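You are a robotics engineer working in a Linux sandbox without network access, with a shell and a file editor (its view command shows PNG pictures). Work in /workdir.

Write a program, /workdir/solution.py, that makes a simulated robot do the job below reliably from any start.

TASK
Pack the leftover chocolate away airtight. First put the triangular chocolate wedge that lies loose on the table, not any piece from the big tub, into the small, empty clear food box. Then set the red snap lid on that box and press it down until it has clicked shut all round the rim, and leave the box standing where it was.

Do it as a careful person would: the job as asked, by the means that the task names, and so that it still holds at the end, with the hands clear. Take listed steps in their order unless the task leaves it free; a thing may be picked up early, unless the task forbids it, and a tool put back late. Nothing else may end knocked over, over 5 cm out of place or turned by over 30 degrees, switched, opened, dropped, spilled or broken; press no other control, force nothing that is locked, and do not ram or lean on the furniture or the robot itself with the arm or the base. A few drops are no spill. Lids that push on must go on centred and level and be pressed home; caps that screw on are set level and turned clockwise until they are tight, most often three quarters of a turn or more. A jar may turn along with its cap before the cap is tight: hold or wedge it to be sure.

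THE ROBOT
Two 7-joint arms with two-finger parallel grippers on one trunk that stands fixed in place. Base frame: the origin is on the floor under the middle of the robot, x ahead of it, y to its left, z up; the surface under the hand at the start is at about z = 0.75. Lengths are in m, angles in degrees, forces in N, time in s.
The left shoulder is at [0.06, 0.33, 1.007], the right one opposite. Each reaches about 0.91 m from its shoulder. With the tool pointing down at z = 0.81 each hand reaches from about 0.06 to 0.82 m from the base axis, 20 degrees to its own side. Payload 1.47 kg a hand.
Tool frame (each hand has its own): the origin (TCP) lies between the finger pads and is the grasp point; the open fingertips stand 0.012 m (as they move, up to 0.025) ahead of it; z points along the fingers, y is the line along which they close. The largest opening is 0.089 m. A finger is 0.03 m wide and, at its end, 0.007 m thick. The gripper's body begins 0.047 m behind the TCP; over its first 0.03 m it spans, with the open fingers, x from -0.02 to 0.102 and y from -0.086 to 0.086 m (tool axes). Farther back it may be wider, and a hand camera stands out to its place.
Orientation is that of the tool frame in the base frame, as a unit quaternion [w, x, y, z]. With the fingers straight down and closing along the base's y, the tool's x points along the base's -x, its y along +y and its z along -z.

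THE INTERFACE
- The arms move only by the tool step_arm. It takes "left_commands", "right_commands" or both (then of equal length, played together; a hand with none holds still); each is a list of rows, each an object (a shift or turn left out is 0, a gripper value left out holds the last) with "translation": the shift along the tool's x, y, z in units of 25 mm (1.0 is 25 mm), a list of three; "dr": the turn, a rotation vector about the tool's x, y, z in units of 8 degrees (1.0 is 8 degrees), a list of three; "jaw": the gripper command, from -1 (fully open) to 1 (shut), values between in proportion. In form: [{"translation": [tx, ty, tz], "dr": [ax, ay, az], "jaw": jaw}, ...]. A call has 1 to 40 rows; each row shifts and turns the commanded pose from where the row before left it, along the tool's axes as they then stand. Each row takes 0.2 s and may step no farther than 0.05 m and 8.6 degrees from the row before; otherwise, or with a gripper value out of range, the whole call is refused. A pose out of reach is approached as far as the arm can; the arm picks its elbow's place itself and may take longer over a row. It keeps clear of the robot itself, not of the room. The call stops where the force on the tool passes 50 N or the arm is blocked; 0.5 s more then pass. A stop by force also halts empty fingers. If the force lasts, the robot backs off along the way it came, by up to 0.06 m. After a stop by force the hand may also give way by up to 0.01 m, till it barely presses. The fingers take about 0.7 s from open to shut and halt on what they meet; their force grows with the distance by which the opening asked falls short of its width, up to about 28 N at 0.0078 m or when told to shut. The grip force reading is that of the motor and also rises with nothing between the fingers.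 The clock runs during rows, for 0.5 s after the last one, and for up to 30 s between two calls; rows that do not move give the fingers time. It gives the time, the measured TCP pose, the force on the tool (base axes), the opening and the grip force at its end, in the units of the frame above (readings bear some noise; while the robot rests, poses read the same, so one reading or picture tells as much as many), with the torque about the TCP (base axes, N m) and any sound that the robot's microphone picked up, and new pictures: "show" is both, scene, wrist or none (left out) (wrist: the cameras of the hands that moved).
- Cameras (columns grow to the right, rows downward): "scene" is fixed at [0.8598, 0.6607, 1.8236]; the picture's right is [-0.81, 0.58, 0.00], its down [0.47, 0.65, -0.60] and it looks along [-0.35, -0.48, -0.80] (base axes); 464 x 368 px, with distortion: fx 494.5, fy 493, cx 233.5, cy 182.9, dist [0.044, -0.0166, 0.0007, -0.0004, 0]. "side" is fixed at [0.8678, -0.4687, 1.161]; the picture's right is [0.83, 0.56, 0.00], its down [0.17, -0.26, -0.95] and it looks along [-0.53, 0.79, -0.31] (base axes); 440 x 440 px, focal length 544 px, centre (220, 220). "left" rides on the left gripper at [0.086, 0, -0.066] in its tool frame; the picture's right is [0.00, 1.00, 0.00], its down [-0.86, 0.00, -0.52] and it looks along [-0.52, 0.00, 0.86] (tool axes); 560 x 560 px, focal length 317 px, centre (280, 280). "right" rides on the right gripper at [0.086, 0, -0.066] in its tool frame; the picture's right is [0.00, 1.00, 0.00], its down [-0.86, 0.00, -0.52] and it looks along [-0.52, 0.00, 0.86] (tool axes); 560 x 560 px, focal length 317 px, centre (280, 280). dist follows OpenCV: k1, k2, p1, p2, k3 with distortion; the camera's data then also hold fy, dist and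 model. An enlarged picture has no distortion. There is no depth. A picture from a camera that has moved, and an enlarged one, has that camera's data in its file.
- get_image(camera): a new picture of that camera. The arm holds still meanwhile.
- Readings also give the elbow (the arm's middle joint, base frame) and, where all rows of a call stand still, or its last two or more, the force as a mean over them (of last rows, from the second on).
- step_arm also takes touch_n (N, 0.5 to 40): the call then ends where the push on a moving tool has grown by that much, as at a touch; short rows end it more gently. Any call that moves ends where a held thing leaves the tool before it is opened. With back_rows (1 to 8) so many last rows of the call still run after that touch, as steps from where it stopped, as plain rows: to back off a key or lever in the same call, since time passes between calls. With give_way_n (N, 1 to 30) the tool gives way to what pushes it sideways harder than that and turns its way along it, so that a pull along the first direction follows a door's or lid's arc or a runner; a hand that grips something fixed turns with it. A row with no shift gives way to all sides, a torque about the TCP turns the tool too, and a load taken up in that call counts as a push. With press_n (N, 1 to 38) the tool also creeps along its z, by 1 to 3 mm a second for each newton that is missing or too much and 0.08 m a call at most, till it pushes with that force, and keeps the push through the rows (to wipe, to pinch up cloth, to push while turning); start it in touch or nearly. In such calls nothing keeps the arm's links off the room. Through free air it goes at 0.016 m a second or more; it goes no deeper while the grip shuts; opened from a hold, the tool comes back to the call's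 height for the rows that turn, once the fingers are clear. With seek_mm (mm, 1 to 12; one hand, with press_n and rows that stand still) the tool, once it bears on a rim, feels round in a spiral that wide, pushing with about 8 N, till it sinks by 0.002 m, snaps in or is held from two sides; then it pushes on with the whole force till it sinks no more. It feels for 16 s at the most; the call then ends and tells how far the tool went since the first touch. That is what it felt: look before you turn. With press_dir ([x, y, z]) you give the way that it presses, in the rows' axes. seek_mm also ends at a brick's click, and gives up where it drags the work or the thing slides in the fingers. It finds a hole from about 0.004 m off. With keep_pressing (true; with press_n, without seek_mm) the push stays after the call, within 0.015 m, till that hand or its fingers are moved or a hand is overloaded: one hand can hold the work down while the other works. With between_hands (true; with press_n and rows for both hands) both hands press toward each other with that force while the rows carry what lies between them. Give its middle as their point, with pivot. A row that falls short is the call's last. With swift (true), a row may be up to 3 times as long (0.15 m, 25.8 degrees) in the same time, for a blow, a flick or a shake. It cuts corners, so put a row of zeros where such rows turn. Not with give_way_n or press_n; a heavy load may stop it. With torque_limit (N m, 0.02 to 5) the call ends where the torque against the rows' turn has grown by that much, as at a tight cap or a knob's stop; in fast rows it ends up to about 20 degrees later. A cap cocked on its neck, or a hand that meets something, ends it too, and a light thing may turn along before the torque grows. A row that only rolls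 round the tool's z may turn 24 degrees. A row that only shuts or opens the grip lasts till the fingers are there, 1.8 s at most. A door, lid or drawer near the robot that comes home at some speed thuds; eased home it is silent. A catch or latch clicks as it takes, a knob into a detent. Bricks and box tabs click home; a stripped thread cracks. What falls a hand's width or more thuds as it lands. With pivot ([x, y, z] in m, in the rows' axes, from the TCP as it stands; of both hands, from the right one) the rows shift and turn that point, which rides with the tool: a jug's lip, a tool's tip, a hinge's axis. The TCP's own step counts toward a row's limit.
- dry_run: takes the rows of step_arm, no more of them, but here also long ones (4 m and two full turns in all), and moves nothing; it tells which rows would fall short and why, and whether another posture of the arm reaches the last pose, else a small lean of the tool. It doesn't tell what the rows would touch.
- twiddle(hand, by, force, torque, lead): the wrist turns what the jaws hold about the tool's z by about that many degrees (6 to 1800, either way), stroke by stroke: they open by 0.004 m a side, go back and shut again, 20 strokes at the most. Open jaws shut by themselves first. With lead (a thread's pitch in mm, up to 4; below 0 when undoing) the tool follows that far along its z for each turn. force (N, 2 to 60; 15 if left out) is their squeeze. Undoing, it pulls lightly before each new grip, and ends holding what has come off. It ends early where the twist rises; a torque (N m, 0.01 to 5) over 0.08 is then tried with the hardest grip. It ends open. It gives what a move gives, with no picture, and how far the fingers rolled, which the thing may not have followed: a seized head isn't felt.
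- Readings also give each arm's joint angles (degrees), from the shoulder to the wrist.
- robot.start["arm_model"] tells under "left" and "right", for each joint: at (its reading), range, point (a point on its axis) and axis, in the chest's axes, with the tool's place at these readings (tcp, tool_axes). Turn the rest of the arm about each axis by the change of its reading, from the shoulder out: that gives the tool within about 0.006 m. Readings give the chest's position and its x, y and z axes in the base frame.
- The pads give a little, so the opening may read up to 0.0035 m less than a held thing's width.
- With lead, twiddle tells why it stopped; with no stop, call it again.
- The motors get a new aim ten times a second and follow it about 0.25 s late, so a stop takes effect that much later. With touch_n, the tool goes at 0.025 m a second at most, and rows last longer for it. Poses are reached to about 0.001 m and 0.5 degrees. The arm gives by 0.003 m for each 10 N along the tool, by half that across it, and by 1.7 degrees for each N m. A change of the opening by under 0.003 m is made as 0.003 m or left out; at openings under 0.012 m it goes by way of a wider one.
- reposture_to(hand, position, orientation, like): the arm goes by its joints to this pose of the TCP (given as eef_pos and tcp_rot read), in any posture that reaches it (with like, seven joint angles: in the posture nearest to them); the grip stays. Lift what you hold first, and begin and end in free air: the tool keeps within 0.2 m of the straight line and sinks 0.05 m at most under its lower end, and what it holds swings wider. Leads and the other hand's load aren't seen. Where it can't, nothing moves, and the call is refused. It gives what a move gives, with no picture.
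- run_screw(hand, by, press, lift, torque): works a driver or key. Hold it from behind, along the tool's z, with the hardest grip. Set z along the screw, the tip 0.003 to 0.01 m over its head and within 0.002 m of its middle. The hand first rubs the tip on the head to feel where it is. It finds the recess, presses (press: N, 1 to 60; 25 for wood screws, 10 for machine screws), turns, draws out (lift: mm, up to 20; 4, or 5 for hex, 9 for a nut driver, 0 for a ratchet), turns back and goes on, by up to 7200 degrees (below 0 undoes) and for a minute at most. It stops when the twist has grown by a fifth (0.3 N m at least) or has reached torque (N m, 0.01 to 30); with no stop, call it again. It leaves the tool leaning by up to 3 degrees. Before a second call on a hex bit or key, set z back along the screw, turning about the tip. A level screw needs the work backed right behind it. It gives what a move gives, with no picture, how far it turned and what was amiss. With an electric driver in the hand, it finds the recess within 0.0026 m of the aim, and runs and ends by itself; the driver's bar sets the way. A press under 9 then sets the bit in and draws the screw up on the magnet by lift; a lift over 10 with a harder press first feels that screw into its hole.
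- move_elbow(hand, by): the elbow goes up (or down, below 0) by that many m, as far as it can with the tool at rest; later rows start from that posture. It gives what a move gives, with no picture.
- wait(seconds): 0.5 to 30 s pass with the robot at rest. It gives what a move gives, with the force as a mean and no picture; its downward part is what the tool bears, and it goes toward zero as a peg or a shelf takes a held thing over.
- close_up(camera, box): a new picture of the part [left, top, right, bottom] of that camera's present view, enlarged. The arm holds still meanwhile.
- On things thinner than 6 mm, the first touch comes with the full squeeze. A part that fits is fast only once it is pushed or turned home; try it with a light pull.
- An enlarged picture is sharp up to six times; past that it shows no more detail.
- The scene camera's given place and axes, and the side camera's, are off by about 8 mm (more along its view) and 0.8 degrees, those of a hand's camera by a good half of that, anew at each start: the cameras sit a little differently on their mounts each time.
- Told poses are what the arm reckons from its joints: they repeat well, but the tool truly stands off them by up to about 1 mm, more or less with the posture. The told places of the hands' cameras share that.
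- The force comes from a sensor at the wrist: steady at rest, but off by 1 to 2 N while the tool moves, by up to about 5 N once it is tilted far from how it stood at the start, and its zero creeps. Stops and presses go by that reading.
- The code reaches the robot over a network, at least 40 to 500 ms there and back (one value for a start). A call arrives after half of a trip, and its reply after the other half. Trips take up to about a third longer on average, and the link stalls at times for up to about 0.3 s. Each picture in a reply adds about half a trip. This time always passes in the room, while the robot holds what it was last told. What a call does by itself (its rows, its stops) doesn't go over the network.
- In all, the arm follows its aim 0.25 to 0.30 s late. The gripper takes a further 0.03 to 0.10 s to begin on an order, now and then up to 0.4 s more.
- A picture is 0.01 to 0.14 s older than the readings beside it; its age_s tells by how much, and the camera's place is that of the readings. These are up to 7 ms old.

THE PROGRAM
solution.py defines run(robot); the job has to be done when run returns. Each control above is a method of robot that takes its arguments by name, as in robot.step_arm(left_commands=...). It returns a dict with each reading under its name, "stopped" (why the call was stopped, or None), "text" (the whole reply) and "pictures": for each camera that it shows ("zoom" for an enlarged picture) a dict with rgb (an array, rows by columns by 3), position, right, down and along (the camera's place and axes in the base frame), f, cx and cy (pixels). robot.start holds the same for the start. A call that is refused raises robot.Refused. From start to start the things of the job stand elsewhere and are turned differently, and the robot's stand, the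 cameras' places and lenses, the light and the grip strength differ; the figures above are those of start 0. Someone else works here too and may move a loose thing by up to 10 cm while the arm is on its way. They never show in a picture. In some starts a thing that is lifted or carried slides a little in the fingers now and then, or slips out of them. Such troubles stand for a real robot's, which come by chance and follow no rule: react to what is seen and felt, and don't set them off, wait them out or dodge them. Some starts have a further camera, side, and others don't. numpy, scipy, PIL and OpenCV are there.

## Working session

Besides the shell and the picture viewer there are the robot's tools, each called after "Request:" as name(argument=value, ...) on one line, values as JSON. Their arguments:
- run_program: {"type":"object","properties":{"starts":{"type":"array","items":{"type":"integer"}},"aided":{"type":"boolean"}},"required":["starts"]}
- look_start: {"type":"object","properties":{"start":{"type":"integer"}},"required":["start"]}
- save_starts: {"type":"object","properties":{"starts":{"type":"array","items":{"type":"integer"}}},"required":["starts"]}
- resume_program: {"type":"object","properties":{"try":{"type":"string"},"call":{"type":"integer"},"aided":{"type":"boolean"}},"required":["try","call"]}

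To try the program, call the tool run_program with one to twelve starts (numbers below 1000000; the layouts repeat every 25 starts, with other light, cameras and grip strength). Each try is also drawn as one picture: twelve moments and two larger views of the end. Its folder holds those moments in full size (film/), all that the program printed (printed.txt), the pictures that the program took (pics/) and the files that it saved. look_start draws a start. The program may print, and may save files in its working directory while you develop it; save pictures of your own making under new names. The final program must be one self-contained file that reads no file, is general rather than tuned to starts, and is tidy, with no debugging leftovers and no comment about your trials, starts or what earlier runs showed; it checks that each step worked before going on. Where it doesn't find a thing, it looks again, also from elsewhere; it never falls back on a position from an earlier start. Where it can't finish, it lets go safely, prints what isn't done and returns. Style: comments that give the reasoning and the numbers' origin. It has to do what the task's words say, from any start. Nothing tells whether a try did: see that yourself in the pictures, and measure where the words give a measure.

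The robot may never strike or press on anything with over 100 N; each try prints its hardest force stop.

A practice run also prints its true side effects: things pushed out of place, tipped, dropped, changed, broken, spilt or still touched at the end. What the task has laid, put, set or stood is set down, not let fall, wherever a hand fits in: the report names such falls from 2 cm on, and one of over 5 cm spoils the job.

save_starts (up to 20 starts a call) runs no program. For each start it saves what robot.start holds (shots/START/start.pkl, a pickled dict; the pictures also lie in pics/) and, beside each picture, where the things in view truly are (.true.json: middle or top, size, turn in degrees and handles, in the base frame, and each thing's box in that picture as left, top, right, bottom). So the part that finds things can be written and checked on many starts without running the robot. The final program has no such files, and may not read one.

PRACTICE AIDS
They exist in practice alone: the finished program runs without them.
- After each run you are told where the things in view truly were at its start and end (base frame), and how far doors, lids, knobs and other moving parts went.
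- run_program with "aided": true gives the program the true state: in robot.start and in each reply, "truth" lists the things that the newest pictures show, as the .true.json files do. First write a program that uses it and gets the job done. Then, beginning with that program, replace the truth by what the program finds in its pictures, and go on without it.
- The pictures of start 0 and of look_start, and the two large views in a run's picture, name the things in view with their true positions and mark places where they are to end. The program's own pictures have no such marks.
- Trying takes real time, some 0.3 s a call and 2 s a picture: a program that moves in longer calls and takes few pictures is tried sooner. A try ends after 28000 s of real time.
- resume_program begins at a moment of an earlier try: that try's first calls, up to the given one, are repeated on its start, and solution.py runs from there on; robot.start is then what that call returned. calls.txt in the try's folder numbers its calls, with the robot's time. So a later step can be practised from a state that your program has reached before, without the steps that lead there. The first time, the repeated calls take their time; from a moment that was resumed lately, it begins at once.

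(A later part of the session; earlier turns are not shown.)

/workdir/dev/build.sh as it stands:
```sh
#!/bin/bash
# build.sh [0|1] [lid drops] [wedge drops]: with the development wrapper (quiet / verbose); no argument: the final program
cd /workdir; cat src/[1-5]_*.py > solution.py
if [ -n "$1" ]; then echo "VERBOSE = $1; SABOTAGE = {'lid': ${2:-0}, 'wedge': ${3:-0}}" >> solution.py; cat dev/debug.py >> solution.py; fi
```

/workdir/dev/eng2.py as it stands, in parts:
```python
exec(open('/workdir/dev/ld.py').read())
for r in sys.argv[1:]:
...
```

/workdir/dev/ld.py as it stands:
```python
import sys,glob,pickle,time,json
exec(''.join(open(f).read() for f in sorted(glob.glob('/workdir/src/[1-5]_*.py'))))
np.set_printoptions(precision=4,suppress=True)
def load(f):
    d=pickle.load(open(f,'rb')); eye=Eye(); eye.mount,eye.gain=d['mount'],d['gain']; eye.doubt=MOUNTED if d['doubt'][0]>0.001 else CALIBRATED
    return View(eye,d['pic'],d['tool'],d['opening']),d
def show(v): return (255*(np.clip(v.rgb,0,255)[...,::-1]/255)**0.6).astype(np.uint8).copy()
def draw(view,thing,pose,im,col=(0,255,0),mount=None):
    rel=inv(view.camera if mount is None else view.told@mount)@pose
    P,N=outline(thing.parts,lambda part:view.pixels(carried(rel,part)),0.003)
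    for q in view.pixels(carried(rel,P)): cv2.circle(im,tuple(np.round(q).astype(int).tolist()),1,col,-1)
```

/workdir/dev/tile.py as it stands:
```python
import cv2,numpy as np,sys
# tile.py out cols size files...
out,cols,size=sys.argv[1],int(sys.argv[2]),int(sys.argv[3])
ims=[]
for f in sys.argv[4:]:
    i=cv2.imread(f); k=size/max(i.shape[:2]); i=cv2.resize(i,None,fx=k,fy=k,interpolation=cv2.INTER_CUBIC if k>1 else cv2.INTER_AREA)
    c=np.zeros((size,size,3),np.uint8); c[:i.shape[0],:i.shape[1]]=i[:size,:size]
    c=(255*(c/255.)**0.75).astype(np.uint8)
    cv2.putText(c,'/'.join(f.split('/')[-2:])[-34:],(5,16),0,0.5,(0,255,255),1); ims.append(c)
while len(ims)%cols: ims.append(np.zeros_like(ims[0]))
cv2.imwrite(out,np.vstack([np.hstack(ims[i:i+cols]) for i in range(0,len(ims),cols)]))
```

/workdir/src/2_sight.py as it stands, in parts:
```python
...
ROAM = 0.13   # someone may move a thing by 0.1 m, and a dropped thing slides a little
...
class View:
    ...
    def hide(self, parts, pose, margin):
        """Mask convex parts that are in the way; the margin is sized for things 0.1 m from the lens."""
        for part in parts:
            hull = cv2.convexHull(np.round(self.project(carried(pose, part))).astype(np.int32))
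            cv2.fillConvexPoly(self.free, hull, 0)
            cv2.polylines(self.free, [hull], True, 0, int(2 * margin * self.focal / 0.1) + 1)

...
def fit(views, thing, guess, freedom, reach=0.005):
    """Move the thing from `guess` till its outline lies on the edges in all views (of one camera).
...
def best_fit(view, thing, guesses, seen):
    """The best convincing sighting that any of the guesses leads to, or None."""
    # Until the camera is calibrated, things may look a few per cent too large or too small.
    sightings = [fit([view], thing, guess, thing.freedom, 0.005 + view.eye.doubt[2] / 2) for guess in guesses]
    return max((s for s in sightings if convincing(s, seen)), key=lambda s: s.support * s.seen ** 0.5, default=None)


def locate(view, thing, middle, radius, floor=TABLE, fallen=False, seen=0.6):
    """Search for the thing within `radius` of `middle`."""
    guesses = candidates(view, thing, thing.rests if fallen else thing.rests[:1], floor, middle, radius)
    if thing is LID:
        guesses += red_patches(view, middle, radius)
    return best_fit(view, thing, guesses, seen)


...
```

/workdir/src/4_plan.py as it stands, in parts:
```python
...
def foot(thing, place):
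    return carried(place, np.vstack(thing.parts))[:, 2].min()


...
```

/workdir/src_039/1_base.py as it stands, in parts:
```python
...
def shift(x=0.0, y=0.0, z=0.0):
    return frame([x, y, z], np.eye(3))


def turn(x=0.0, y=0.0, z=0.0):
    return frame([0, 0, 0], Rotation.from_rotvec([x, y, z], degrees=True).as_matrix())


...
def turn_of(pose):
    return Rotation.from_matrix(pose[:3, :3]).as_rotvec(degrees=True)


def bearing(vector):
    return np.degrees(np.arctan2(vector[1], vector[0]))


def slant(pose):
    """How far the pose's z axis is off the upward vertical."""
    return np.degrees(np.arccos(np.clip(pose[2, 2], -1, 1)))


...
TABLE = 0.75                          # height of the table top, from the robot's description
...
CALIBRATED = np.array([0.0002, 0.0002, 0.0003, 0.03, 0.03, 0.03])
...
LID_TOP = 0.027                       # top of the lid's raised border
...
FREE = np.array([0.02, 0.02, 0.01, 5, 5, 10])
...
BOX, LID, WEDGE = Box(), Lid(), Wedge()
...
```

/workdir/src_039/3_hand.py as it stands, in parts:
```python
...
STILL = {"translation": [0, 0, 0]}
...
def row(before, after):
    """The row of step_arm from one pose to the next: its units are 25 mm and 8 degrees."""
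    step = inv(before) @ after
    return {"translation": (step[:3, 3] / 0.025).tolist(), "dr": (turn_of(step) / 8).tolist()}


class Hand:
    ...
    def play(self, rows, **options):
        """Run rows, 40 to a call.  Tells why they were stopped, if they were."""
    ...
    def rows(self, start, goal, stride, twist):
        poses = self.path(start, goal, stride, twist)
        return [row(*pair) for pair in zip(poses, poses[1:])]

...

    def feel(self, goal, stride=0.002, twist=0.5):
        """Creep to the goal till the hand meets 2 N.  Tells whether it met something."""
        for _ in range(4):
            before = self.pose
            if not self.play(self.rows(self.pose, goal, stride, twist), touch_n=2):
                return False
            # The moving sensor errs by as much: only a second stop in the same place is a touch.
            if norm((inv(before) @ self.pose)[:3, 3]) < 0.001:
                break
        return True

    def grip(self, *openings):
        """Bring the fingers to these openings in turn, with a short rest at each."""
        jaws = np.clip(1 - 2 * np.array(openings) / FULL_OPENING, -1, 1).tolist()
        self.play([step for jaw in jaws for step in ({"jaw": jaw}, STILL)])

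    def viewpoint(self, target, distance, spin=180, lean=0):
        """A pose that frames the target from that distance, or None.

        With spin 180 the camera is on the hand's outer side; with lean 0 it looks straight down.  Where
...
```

```bash
cd /workdir; for f in runs/039_start*/log.txt runs/040_start*/log.txt; do grep -A1 "feel" $f | grep -B1 "mv 2 d" | grep -v "^--" | paste - - | grep "w 0.02" | awk -v f=${f:5:12} '{print f, $0}' | sed 's/  */ /g' | cut -c1-170; done
```

```text
039_start2/l feel True t=123.9 z 0.7979 short 2.1 F [-0.3, 0.0, 1.1] w 0.0276	 mv 2 d [-0.2 -0.3 0.7] off [-0.2 -0.3 -0.3] [0.08 0.08 0. ] at [ 0.6457 -0.2009 0.7986] w 0
039_start23/ feel True t=130.1 z 0.7979 short 2.3 F [-0.3, 0.1, 0.3] w 0.0276	 mv 2 d [-0.1 0.5 1.1] off [-0.1 0.5 0.1] [-0. 0. 0.] at [ 0.3835 -0.198 0.799 ] w 0.0276 t 
039_start27/ feel False t=116.9 z 0.7978 short 2.3 F [-0.4, -0.2, 2.0] w 0.0275	 mv 2 d [-0.8 -0.7 0.1] off [-0.4 1.3 2.3] [0.09 0.12 0.33] at [ 0.6435 -0.1987 0.7979] w 
039_start3/l feel True t=117.9 z 0.7983 short 3.3 F [-0.1, -0.4, 0.8] w 0.0275	 mv 2 d [-0.1 0.3 1. ] off [-0.1 0.3 0. ] [-0. 0.16 -0. ] at [ 0.501 -0.1977 0.7993] w 0.02
039_start3/l feel True t=147.7 z 0.7978 short 2.9 F [0.0, -0.4, 1.1] w 0.0281	 mv 2 d [-0.1 0.2 1.2] off [-0.1 0.2 0.2] [ 0. -0. -0.] at [ 0.4952 -0.1942 0.799 ] w 0.0281
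039_start3/l feel True t=176.0 z 0.7978 short 2.7 F [0.2, -0.5, 1.0] w 0.0281	 mv 2 d [0. 0. 1.2] off [ 0. -0. 0.2] [-0. -0. 0.] at [ 0.58 -0.1666 0.799 ] w 0.0281 t 177.
039_start3/l feel False t=201.0 z 0.8367 short 0.7 F [-0.4, 0.5, 0.4] w 0.0281	 mv 2 d [-0.9 -0.8 0.2] off [-0.1 0.6 0.4] [0.14 0.19 0.3 ] at [ 0.6353 -0.0937 0.8369] w 0
039_start3/l feel False t=224.4 z 0.8440 short 0.7 F [0.0, 0.7, 0.2] w 0.0281	 mv 2 d [-0.1 0. -0.1] off [-0.4 0.4 0.1] [0.2 0.23 0.17] at [ 0.645 -0.05 0.8439] w 0.0281 
039_start3/l feel True t=290.7 z 0.7980 short 2.5 F [0.0, -0.1, 0.6] w 0.0281	 mv 2 d [ 0. -0.4 1.2] off [-0. -0.4 0.2] [-0. 0. -0.07] at [ 0.5847 -0.1589 0.7992] w 0.028
039_start3/l feel True t=317.2 z 0.7978 short 2.3 F [0.3, -0.6, 0.5] w 0.0281	 mv 2 d [ 0.3 -0.8 1.3] off [ 0.3 -0.8 0.3] [-0. -0. -0.] at [ 0.5671 -0.1692 0.7991] w 0.02
039_start3/l feel False t=343.0 z 0.8356 short -0.4 F [0.0, 0.2, 1.4] w 0.0275	 mv 2 d [0.1 0.1 0.8] off [0.3 0.3 0.5] [0.1 0.23 0.02] at [ 0.6833 -0.1569 0.8364] w 0.028
039_start4/l feel True t=94.2 z 0.7983 short 2.7 F [-0.9, 0.1, 0.9] w 0.0276	 mv 2 d [-0.2 -0.2 1.1] off [-0.2 -0.2 0.1] [ 0. -0. -0.] at [ 0.5581 -0.0873 0.7994] w 0.027
039_start4/l feel True t=122.5 z 0.7984 short 3.0 F [-0.6, 0.2, 0.8] w 0.0281	 mv 2 d [-0.3 0. 1.1] off [-0.3 -0. 0.1] [-0. 0. 0.] at [0.6518 0.1169 0.7995] w 0.0281 t 12
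039_start6/l feel True t=123.9 z 0.7980 short 2.8 F [0.0, -0.4, 0.9] w 0.0276	 mv 2 d [0.1 0.2 1.1] off [0.1 0.2 0.1] [-0.08 0.08 -0. ] at [ 0.508 -0.1741 0.7991] w 0.027
039_start6/l feel True t=155.2 z 0.7979 short 2.6 F [-0.1, 0.1, 0.1] w 0.0279	 mv 2 d [0.1 0. 1.1] off [0.1 0. 0.1] [-0. 0. 0.] at [ 0.5287 -0.1198 0.799 ] w 0.0279 t 156
039_start6/l feel True t=191.2 z 0.8384 short 0.3 F [-0.4, 1.0, 0.7] w 0.0279	 mv 2 d [0.9 0.8 1.2] off [0.7 0.1 0.5] [-0.01 -0.06 0.15] at [0.5758 0.1492 0.8396] w 0.027
040_start0/l feel False t=106.6 z 0.8007 short 1.7 F [0.1, -0.2, 2.1] w 0.028	 mv 2 d [-0.1 0.1 -0.1] off [-0.5 -0. -0.1] [0.1 0.05 0. ] at [ 0.5574 -0.0328 0.8006] w 0.0
040_start0/l feel True t=135.2 z 0.8013 short 2.0 F [0.0, 0.3, 0.9] w 0.028	 mv 2 d [0.1 0.4 0.8] off [ 0.1 -0. -0.1] [-0.08 0.08 -0.02] at [ 0.5607 -0.0106 0.8021] w 0.0
040_start5/l feel True t=94.5 z 0.8021 short 2.6 F [0.8, 1.1, 0.3] w 0.0276	 mv 2 d [0.3 0.3 0.6] off [ 0.3 -0.1 -0.3] [-0. 0. 0.] at [ 0.5581 -0.0262 0.8027] w 0.0276 t 
```

```bash
cd /workdir; python - <<'EOF'
p='src/3_hand.py'; s=open(p).read()
a=s.index('    def feel('); b=s.index('    def grip(')
s=s[:a]+'''    def feel(self, goal, stride=0.002, twist=0.5):
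        """Creep to the goal till the hand meets 2 N.  Tells whether it met something.

        The moving sensor errs by as much, so a stop is a touch only if the hand then gets no farther."""
        for again in range(4):
            before = self.pose
            stopped = self.play(self.rows(self.pose, goal, stride, twist), touch_n=2)
            gained, left = (norm((self.pose - pose)[:3, 3]) for pose in (before, goal))
            if stopped and gained < 0.001:
                break
            if not stopped and again and left > max(gained, 0.001):
                # Near the goal the springy arm takes up the rest of the way; that is let out again.
                self.play([row(goal, self.pose), STILL])
                break
            if not stopped:
                return False
        return True

'''+s[b:]
open(p,'w').write(s)
EOF
dev/build.sh 0
```

```text
(no output)
```

Request:
run_program(starts=[2,10,16,9,22], aided=true)

```text
start 2: the program ran to its end; ended at 245 s after 116 calls; force stops 0; side effects: none; picture: runs/041_start2/film.png
truly, at the start (base frame, m): chocolate wedge middle [0.568, 0.103, 0.761], turned 140.0 degrees; food box middle [0.699, 0.049, 0.78], turned 118.0 degrees; lid middle [0.687, -0.2, 0.768], turned -90.0 degrees
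truly, at the end (base frame, m): chocolate wedge middle [0.696, 0.052, 0.765], turned -168.0 degrees; food box middle [0.703, 0.048, 0.78], turned 118.0 degrees
truly, parts that move: cartridge lever slides from 0 (shut) to 34 (open) mm: 34 at the start, 34 to 34 on the way, 34 at the end; gas knob turns from 0 (shut) to 170 (open) degrees: 0 at the start, 0 to 0 on the way, 0 at the end; cartridge cover turns from 0 (shut) to 100 (open) degrees: -0 at the start, -0 to -0 on the way, -0 at the end
  SETBACK t=125.5 v16 the grip on the lid is wrong
Done: the wedge is in the box and the lid has clicked shut.
end t=244.6 pictures 27 lid [0.703, 0.048, 0.809] -62.0

start 10: the program ran to its end; ended at 196 s after 96 calls; force stops 0; side effects: none; picture: runs/041_start10/film.png
truly, at the start (base frame, m): chocolate wedge middle [0.627, 0.391, 0.761], turned 103.0 degrees; food box middle [0.639, 0.188, 0.78], turned -109.0 degrees; lid middle [0.6, -0.011, 0.768], turned -90.0 degrees
truly, at the end (base frame, m): chocolate wedge middle [0.642, 0.196, 0.765], turned 145.0 degrees; food box middle [0.643, 0.186, 0.78], turned -109.0 degrees
truly, parts that move: gas knob turns from 0 (shut) to 170 (open) degrees: 0 at the start, 0 to 0 on the way, 0 at the end; cartridge lever slides from 0 (shut) to 34 (open) mm: 34 at the start, 34 to 34 on the way, 34 at the end; cartridge cover turns from 0 (shut) to 100 (open) degrees: -0 at the start, -0 to -0 on the way, -0 at the end
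Done: the wedge is in the box and the lid has clicked shut.
end t=195.4 pictures 20 lid [0.643, 0.186, 0.809] -109.0

start 16: the program ran to its end; ended at 171 s after 74 calls; force stops 0; side effects: none; picture: runs/041_start16/film.png
truly, at the start (base frame, m): chocolate wedge middle [0.765, 0.42, 0.761], turned -65.0 degrees; food box middle [0.667, 0.127, 0.78], turned -163.0 degrees; lid middle [0.65, -0.102, 0.768], turned -90.0 degrees
truly, at the end (base frame, m): chocolate wedge middle [0.661, 0.117, 0.765], turned -87.0 degrees; food box middle [0.667, 0.127, 0.78], turned -163.0 degrees
truly, parts that move: gas knob turns from 0 (shut) to 170 (open) degrees: 0 at the start, 0 to 0 on the way, 0 at the end
   FELL rel [0.007 0.144] z 0.758 yaw -8 tilt 180 box [0.667, 0.127] -163.0
  SETBACK t=126.7 v16 the lid is out of the left hand's reach
  SETBACK t=128.6 v17 no hand can bring the lid to the box
  SETBACK t=139.3 v19 no hand can bring the lid to the box
  SETBACK t=152.9 v21 no hand can bring the lid to the box
  SETBACK t=166.6 v23 no hand can bring the lid to the box
Not done: the wedge is in the box, but the lid is not snapped shut on it.
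end t=170.8 pictures 23 lid [0.702, -0.013, 0.758] -171.0

start 9: the program ran to its end; ended at 215 s after 101 calls; force stops 0; side effects: none; picture: runs/041_start9/film.png
truly, at the start (base frame, m): chocolate wedge middle [0.541, 0.339, 0.761], turned -146.0 degrees; food box middle [0.609, 0.161, 0.78], turned -89.0 degrees; lid middle [0.65, -0.159, 0.768], turned -90.0 degrees
truly, at the end (base frame, m): chocolate wedge middle [0.609, 0.169, 0.765], turned 166.0 degrees; food box middle [0.613, 0.16, 0.78], turned -88.0 degrees
Done: the wedge is in the box and the lid has clicked shut.
end t=215.0 pictures 23 lid [0.613, 0.16, 0.809] -88.0

start 22: the program ran to its end; ended at 184 s after 94 calls; force stops 0; side effects: none; picture: runs/041_start22/film.png
truly, at the start (base frame, m): chocolate wedge middle [0.6, 0.327, 0.761], turned 153.0 degrees; food box middle [0.623, 0.161, 0.78], turned 158.0 degrees; lid middle [0.65, -0.096, 0.768], turned -90.0 degrees
truly, at the end (base frame, m): chocolate wedge middle [0.617, 0.16, 0.765], turned -127.0 degrees; food box middle [0.627, 0.16, 0.78], turned 158.0 degrees
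Done: the wedge is in the box and the lid has clicked shut.
end t=184.3 pictures 20 lid [0.627, 0.16, 0.809] -22.0
```

```bash
cd /workdir; grep -B12 -A2 "SETBACK" runs/041_start2/log.txt | cut -c1-170; echo; sed -n '/take.*lid/,/SETBACK.*no hand/p' runs/041_start16/log.txt | cut -c1-170 | tail -32;  python dev/tile.py view/a.png 4 380 runs/041_start16/o1[4-7].jpg
```

```text
     mv 18 d [ 11.1  10.5 -86. ] off [-0.8  1.   1.6] [ 0.13 -0.17 -0.09]  at [ 0.6445 -0.2005  0.8805] w 0.0276 t 111.0
     mv 10 d [  0.   -1.3 -38. ] off [-0.6  0.2  0.4] [ 0.22 -0.26  0.15]  at [ 0.6445 -0.2018  0.8425] w 0.0276 t 113.7
  feel False t=113.7 z 0.8425 short -1.3 F [0.2, 0.4, -0.3] w 0.0276
 v15 confirm lid seen 0.89 sup 0.97 col 1.00 at [ 0.6872 -0.2001  0.7501] yaw 90.2 tilt 0.6 err [0.3 0.1 0.4] 0.2 truetilt 0 
     mv 10 d [  0.9   1.7 -36.6] off [-0.7 -0.   0.4] [ 0.32 -0.21  0.39]  at [ 0.6454 -0.2001  0.8059] w 0.0276 t 116.7
  feel False t=116.7 z 0.8059 short 0.0 F [-0.3, 0.3, 0.2] w 0.0276
     mv 11 d [ 0.5 -0.4 -8.1] off [-0.3 -0.7  2.3] [ 0.17 -0.24  0.31]  at [ 0.6459 -0.2005  0.7978] w 0.0276 t 119.7
  feel False t=119.7 z 0.7978 short 1.9 F [-0.2, -0.1, 1.8] w 0.0276
     mv 2 d [-0.1  0.  -0.1] off [-0.4 -0.7  1.2] [ 0.17 -0.24  0.31]  at [ 0.6458 -0.2005  0.7977] w 0.0279 t 120.8
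 v16 confirm lid seen 0.72 sup 0.98 col 0.98 at [ 0.6874 -0.2003  0.7495] yaw 90.2 tilt 0.4 err [ 0.5 -0.3 -0.2] 0.2 truetilt 0 
     mv 10 d [0.1 0.1 0. ] off [-0.3 -0.6  1.2] [ 0.01 -0.08  0.39]  at [ 0.6459 -0.2004  0.7977] w 0.0 t 124.1
     mv 2 d [0.1 0.  0.2] off [-0.2 -0.6  1.4] [ 0.09 -0.16  0.39]  at [ 0.646  -0.2004  0.7979] w 0.0279 t 125.5
  SETBACK t=125.5 v16 the grip on the lid is wrong
     mv 8 d [-0.7  0.4 81.8] off [-1.2 -0.3  1.1] [ 0.09 -0.16  0.39]  at [ 0.6453 -0.2     0.8797] w 0.0279 t 127.8
     mv 18 d [-10.2 -10.1  81.9] off [-1.5  0.4  0.5] [ 0.12 -0.12  0.07]  at [ 0.6351 -0.2101  0.9616] w 0.0279 t 132.2

  feel False t=100.6 z 0.8445 short 0.8 F [-0.1, -0.3, 0.2] w 0.0284
 v12 confirm lid seen 0.88 sup 0.97 col 1.00 at [ 0.6495 -0.1019  0.7499] yaw 90.7 tilt 1.1 err [-0.4 -0.3  0.2] 0.7 truetilt 0 
     mv 10 d [ -0.3  -1.2 -39.7] off [ 0.6  0.1 -0.1] [-0.21 -0.15  0.24]  at [ 0.6079 -0.1032  0.8048] w 0.0284 t 103.8
  feel False t=103.8 z 0.8048 short -1.0 F [0.1, -0.3, 0.5] w 0.0284
     mv 10 d [ 0.5 -0.2 -6.5] off [ 1.1 -0.1  2.4] [-0.33 -0.03  0.55] STOP at [ 0.6084 -0.1034  0.7983] w 0.0284 t 106.9
     mv 3 d [-0.5  0.1  0. ] off [-0.  -0.1  2.5] [-0.13  0.13 -0.25] STOP at [ 0.6079 -0.1033  0.7983] w 0.0284 t 108.4
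  feel True t=108.4 z 0.7983 short 2.5 F [0.2, -0.2, 1.1] w 0.0284
     mv 2 d [-0.1 -0.1  0.8] off [-0.1 -0.1 -0.2] [-0.  0. -0.]  at [ 0.6078 -0.1034  0.7991] w 0.0284 t 109.6
 v13 confirm lid seen 0.69 sup 0.99 col 0.98 at [ 0.6499 -0.1027  0.749 ] yaw 90.5 tilt 0.9 err [-0.2 -0.9 -0.7] 0.5 truetilt 0 
     mv 10 d [ 0.2 -0.3  0.5] off [ 0.1 -0.4  0.3] [ 0.49 -0.16  0.08]  at [ 0.608  -0.1037  0.7996] w 0.012 t 113.2
     mv 28 d [ 55.  245.3  71. ] off [ 0.2 -0.1  0.9] [0.27 0.18 0.25]  at [0.663  0.1416 0.8706] w 0.012 t 119.7
 v14 look_past lid seen 0.53 sup 0.96 col 1.00 at [0.6785 0.0922 0.8275] yaw 19.0 tilt 11.1 err [-0.7 -1.5 -1.5] 1.0 truetilt 10 
 v14 follow box seen 0.35 sup 0.94 col 0.98 at [0.6656 0.1266 0.75  ] yaw 18.0 tilt 0.0 err [-1.4 -0.4  0.5] 1.0 truetilt 0
  SETBACK t=121.3 v14 the lid slipped out of the fingers
     mv 9 d [-37.7 -27.   83.6] off [ 0.5 -0.2 -0.4] [0.09 0.32 0.2 ]  at [0.6133 0.1473 0.962 ] w 0.0 t 123.9
 v15 locate lid seen 1.00 sup 0.79 col 1.00 at [ 0.703  -0.0089  0.7515] yaw 9.7 tilt 10.1 err [ 1.2  0.9 11.5] 0.7 truetilt 180
   FELL rel [0.007 0.144] z 0.758 yaw -8 tilt 180 box [0.667, 0.127] -163.0
take t=123.9 left lid
 plan left cost 1.0 tool tilt 8 at [0.    0.045 0.048] relay False
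     mv 6 d [  42.6 -136.1    2.8] off [ 0.6 -0.4  0.2] [-0.02  0.15  0.18]  at [0.6559 0.0112 0.9648] w 0.0 t 126.7
 v16 locate lid seen 0.85 sup 1.00 col 0.99 at [ 0.702  -0.0124  0.7785] yaw 9.4 tilt 179.5 err [0.1 0.5 2.2] 0.4 truetilt 180
  SETBACK t=126.7 v16 the lid is out of the left hand's reach
     mv 2 d [ -1.4   2.  -27.9] off [ 0.   0.3 -0.1] [-0.16 -0.13  0.15]  at [0.6545 0.0132 0.9369] w 0.0 t 128.6
 v17 locate lid seen 0.85 sup 1.00 col 0.99 at [ 0.7015 -0.0122  0.7781] yaw 9.4 tilt 179.3 err [-0.4  0.6  1.8] 0.4 truetilt 180
take t=128.6 left lid
  SETBACK t=128.6 v17 no hand can bring the lid to the box
take t=139.3 right lid
  SETBACK t=139.3 v19 no hand can bring the lid to the box
take t=152.9 right lid
  SETBACK t=152.9 v21 no hand can bring the lid to the box
take t=166.6 right lid
  SETBACK t=166.6 v23 no hand can bring the lid to the box
```

View /workdir/view/a.png

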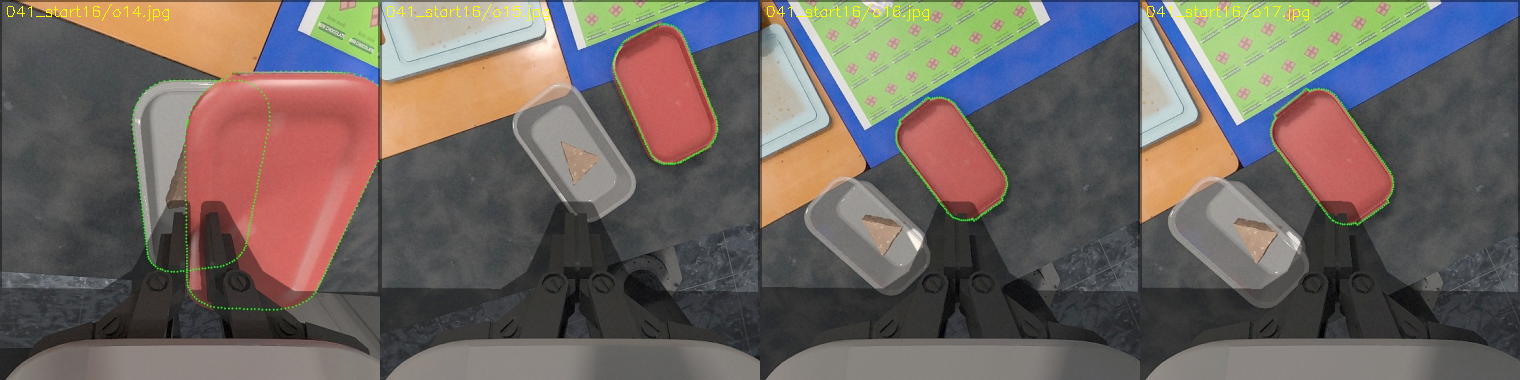

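```bash
cd /workdir; export OMP_NUM_THREADS=1 OPENBLAS_NUM_THREADS=1; grep -h "feel False" runs/03[4-9]*/log.txt runs/04*/log.txt | awk '{print $7}' | sort -n | uniq -c | awk '{printf "%s:%s ",$2,$1}'; echo; cat > /tmp/t.py <<'EOF'
exec(open('dev/ld.py').read())
for f in sorted(glob.glob('runs/03[3-9]_*/v*.pkl')+glob.glob('runs/04*/v*.pkl')):
    v,d=load(f)
    if not d['load'] or 'food box' not in d['truth'] or d['load'][0]!='lid': continue
    s=fit([v],LID,d['tool']@d['load'][1],FREE)
    if s.pose[2,3]<0.80: continue
    side=np.sign(inv(d['load'][1])[1,3])
    t=d['truth']['food box']; out=[]; ref=None
    for extra in (0,0.010,0.015,0.02):
        v.hide(LID.parts,shift(*(turn(z=bearing(s.pose[:3,0]))[:3,1]*side*extra))@s.pose,0.002)
        g=shift(*(np.array(t['centre'][:2])+[0.002,-0.002]),TABLE)@turn(z=t['yaw']+1)
        b=best_fit(v,BOX,[g@shift(x,y) for x in (0,.006,-.006) for y in (0,.006,-.006)],0.08)
        if ref is None: ref=b
        e=inv(ref.pose)@b.pose if b else 0
        out.append(f"| {1000*e[0,3]:4.1f} {1000*e[1,3]:4.1f} {turn_of(e)[2]:4.1f} {b.seen:.2f} {b.support:.2f}" if b else '| NONE')
    print(f[5:-4].replace('_start',' '),*out)
EOF
python /tmp/t.py
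```

```text
-1.7:1 -1.5:1 -1.3:3 -1.2:2 -1.1:2 -1.0:5 -0.9:6 -0.8:8 -0.7:8 -0.6:10 -0.5:12 -0.4:21 -0.3:24 -0.2:14 -0.1:33 -0.0:17 0.0:5 0.1:18 0.2:21 0.3:19 0.4:9 0.5:16 0.6:23 0.7:19 0.8:11 0.9:6 1.0:7 1.1:6 1.2:4 1.3:1 1.4:1 1.5:2 1.6:3 1.7:1 1.9:1 2.3:1 
034 2/v25 | -0.0 -0.0 -0.0 0.35 1.00 | -0.0 -0.0 -0.0 0.32 1.00 | -0.0 -0.0 -0.0 0.31 1.00 | -0.1 -0.0 -0.0 0.22 1.00
034 4/v21 |  0.0  0.0  0.0 0.34 1.00 | -0.0  0.0  0.0 0.31 1.00 | -0.0  0.0  0.0 0.29 1.00 | -0.1  0.0 -0.0 0.27 1.00
034 6/v21 | -0.0 -0.0  0.0 0.37 0.97 | -0.0 -0.0 -0.0 0.35 0.98 | -0.0 -0.0  0.0 0.34 1.00 | -0.0 -0.0  0.0 0.32 1.00
034 7/v17 |  0.0 -0.0 -0.0 0.37 1.00 | -0.0  0.0 -0.0 0.34 1.00 | -0.0  0.0 -0.0 0.33 1.00 |  0.0 -0.0 -0.0 0.32 1.00
034 9/v17 | -0.0  0.0  0.0 0.35 1.00 | -0.0  0.0  0.0 0.32 1.00 | -0.0  0.0 -0.0 0.31 1.00 | -0.1  0.0 -0.0 0.30 1.00
039 23/v17 |  0.0 -0.0 -0.0 0.37 1.00 |  0.0  0.0 -0.0 0.35 1.00 |  0.0  0.0 -0.0 0.34 1.00 |  0.0  0.0 -0.0 0.28 1.00
039 27/v17 |  0.0  0.0 -0.0 0.36 0.91 | -0.0 -0.0  0.0 0.34 0.90 | -0.0 -0.0  0.0 0.32 0.90 | -0.0 -0.0  0.0 0.31 0.90
039 3/v33 |  0.0 -0.0 -0.0 0.29 0.84 |  0.0  0.0 -0.0 0.26 0.83 |  0.0  0.0 -0.0 0.25 0.82 |  0.6  1.4 -1.6 0.13 0.75
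039 3/v48 |  0.0  0.0 -0.0 0.32 1.00 |  0.0 -0.0 -0.0 0.31 1.00 |  0.0 -0.0 -0.0 0.29 1.00 | -0.0  0.2  0.2 0.19 1.00
039 4/v18 |  0.0 -0.0  0.0 0.35 0.93 |  0.0 -0.0 -0.0 0.32 0.92 |  0.0 -0.0 -0.0 0.30 0.91 | NONE
039 6/v25 | -0.0  0.0  0.0 0.32 1.00 | -0.0 -0.0  0.0 0.30 1.00 | -0.1 -0.0  0.0 0.28 1.00 | -0.1 -0.0  0.0 0.21 1.00
040 0/v18 |  0.0 -0.0  0.0 0.26 1.00 | -0.1  0.0  0.0 0.24 1.00 | -0.2  0.0  0.1 0.22 1.00 |  0.0 -0.0  0.0 0.17 1.00
040 5/v14 |  0.0  0.0  0.0 0.27 1.00 | -0.1 -0.0  0.0 0.24 1.00 | -0.2 -0.0  0.1 0.22 1.00 | -0.5  0.0 -0.0 0.10 1.00
041 10/v14 | -0.0  0.0  0.0 0.37 0.98 |  0.0  0.0  0.0 0.34 0.98 |  0.0  0.0  0.0 0.33 0.98 |  0.0  0.0 -0.0 0.32 0.98
041 16/v14 |  0.0  0.0 -0.0 0.35 0.94 |  0.0 -0.0  0.0 0.33 1.00 |  0.0 -0.0  0.0 0.32 1.00 |  0.1 -0.0  0.0 0.30 1.00
041 2/v21 |  0.0  0.0 -0.0 0.35 1.00 | -0.0 -0.0  0.0 0.33 1.00 | -0.0 -0.0  0.0 0.32 1.00 |  0.1  0.0  0.1 0.17 1.00
041 22/v14 |  0.0  0.0 -0.0 0.32 1.00 | -0.0 -0.0  0.0 0.28 1.00 | -0.0 -0.0  0.0 0.27 1.00 | NONE
041 9/v17 |  0.0  0.0 -0.0 0.35 1.00 | -0.0  0.0  0.0 0.32 1.00 | -0.0  0.0 -0.0 0.31 1.00 | -0.1  0.0 -0.0 0.30 1.00
```

```bash
cd /workdir; export OMP_NUM_THREADS=1 OPENBLAS_NUM_THREADS=1; cat > /tmp/t.py <<'EOF'
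exec(open('dev/ld.py').read())
def both(f):
    v,d=load(f); t=d['truth']['lid']; out=[]
    for rest in (np.eye(4),shift(z=LID_TOP)@turn(x=180)):
        g=shift(*t['centre'][:2],TABLE)@turn(z=t['yaw'])@rest
        for fr in (FREE,):
            s=fit([v],LID,g,fr,0.005+v.eye.doubt[2]/2)
            out.append(f"| tilt {slant(s.pose):5.1f} foot {1000*(foot(LID,s.pose)-TABLE):5.1f} seen {s.seen:.2f} sup {s.support:.2f}")
    s=locate(v,LID,np.array(t['centre']),ROAM,fallen=True)
    print(f[5:-4],'cal' if v.eye.doubt is CALIBRATED else 'unc',t['tilt'],*out,'=>',s and round(slant(s.pose)))
for n in range(15,24): both(f'runs/041_start16/v{n}.pkl')
for f in ['039_start3/v17','039_start3/v21','039_start3/v22','039_start3/v34','039_start3/v37','039_start3/v40','041_start2/v17','041_start2/v18','041_start16/v11','041_start16/v12','041_start16/v13']: both(f'runs/{f}.pkl')
EOF
python /tmp/t.py; grep -n "" runs/041_start16/calls.txt | sed -n 52,64p | cut -c1-150
```

```text
041_start16/v15 cal 180 | tilt  10.0 foot  -4.5 seen 1.00 sup 0.80 | tilt 179.4 foot   1.7 seen 1.00 sup 0.98 => 0
041_start16/v16 cal 180 | tilt  15.5 foot  -6.6 seen 0.84 sup 0.83 | tilt 179.4 foot   0.9 seen 0.85 sup 1.00 => 179
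041_start16/v17 cal 180 | tilt  15.0 foot  -7.1 seen 0.84 sup 0.82 | tilt 179.3 foot   0.3 seen 0.85 sup 1.00 => 179
041_start16/v18 cal 180 | tilt   5.4 foot  -6.4 seen 0.60 sup 0.71 | tilt 179.6 foot   4.2 seen 0.59 sup 0.99 => None
041_start16/v19 unc 180 | tilt   8.1 foot -10.1 seen 1.00 sup 0.83 | tilt 178.3 foot  -5.9 seen 1.00 sup 0.98 => 178
041_start16/v20 cal 180 | tilt   5.4 foot  -6.8 seen 0.60 sup 0.71 | tilt 179.7 foot   4.5 seen 0.59 sup 1.00 => 6
041_start16/v21 unc 180 | tilt   8.0 foot -10.4 seen 1.00 sup 0.86 | tilt 178.4 foot  -5.7 seen 1.00 sup 0.98 => 178
041_start16/v22 cal 180 | tilt   5.4 foot  -6.8 seen 0.60 sup 0.67 | tilt 179.9 foot   4.8 seen 0.59 sup 1.00 => 17
041_start16/v23 unc 180 | tilt   8.1 foot  -9.9 seen 1.00 sup 0.86 | tilt 178.4 foot  -5.8 seen 1.00 sup 0.98 => 178
039_start3/v17 cal 0 | tilt   0.6 foot  -0.1 seen 0.85 sup 1.00 | tilt 167.5 foot -17.3 seen 0.87 sup 0.73 => 1
039_start3/v21 cal 0 | tilt   0.4 foot   0.0 seen 1.00 sup 1.00 | tilt 178.7 foot   6.5 seen 1.00 sup 0.76 => 0
039_start3/v22 cal 0 | tilt   0.2 foot   0.4 seen 1.00 sup 1.00 | tilt 179.6 foot   8.4 seen 1.00 sup 0.75 => 0
039_start3/v34 cal 0 | tilt   0.3 foot   0.4 seen 1.00 sup 1.00 | tilt 179.5 foot   8.5 seen 1.00 sup 0.75 => 0
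039_start3/v37 cal 0 | tilt   0.3 foot   0.3 seen 1.00 sup 1.00 | tilt 179.7 foot   8.5 seen 1.00 sup 0.76 => 0
039_start3/v40 cal 0 | tilt   0.6 foot  -0.2 seen 0.94 sup 1.00 | tilt 176.4 foot   2.4 seen 0.94 sup 0.74 => 1
041_start2/v17 cal 0 | tilt   0.5 foot  -0.1 seen 1.00 sup 1.00 | tilt 179.6 foot   8.1 seen 1.00 sup 0.75 => 0
041_start2/v18 cal 0 | tilt   0.5 foot  -0.2 seen 1.00 sup 1.00 | tilt 179.2 foot   7.7 seen 1.00 sup 0.76 => 0
041_start16/v11 cal 0 | tilt   0.6 foot   0.1 seen 1.00 sup 1.00 | tilt 179.5 foot   8.4 seen 1.00 sup 0.76 => 1
041_start16/v12 cal 0 | tilt   1.1 foot  -1.8 seen 0.88 sup 0.97 | tilt 179.2 foot   7.2 seen 0.86 sup 0.90 => 1
041_start16/v13 cal 0 | tilt   0.9 foot  -2.4 seen 0.69 sup 0.99 | tilt 179.2 foot   6.6 seen 0.67 sup 0.94 => 1
52:52 124.2 s get_image
53:53 126.7 s step_arm
54:54 127.0 s get_image
55:55 128.6 s step_arm
56:56 128.9 s get_image
57:57 132.5 s step_arm
58:58 132.8 s get_image
59:59 135.9 s step_arm
60:60 139.3 s step_arm
61:61 139.5 s get_image
62:62 143.6 s step_arm
63:63 146.2 s step_arm
64:64 146.4 s get_image
```

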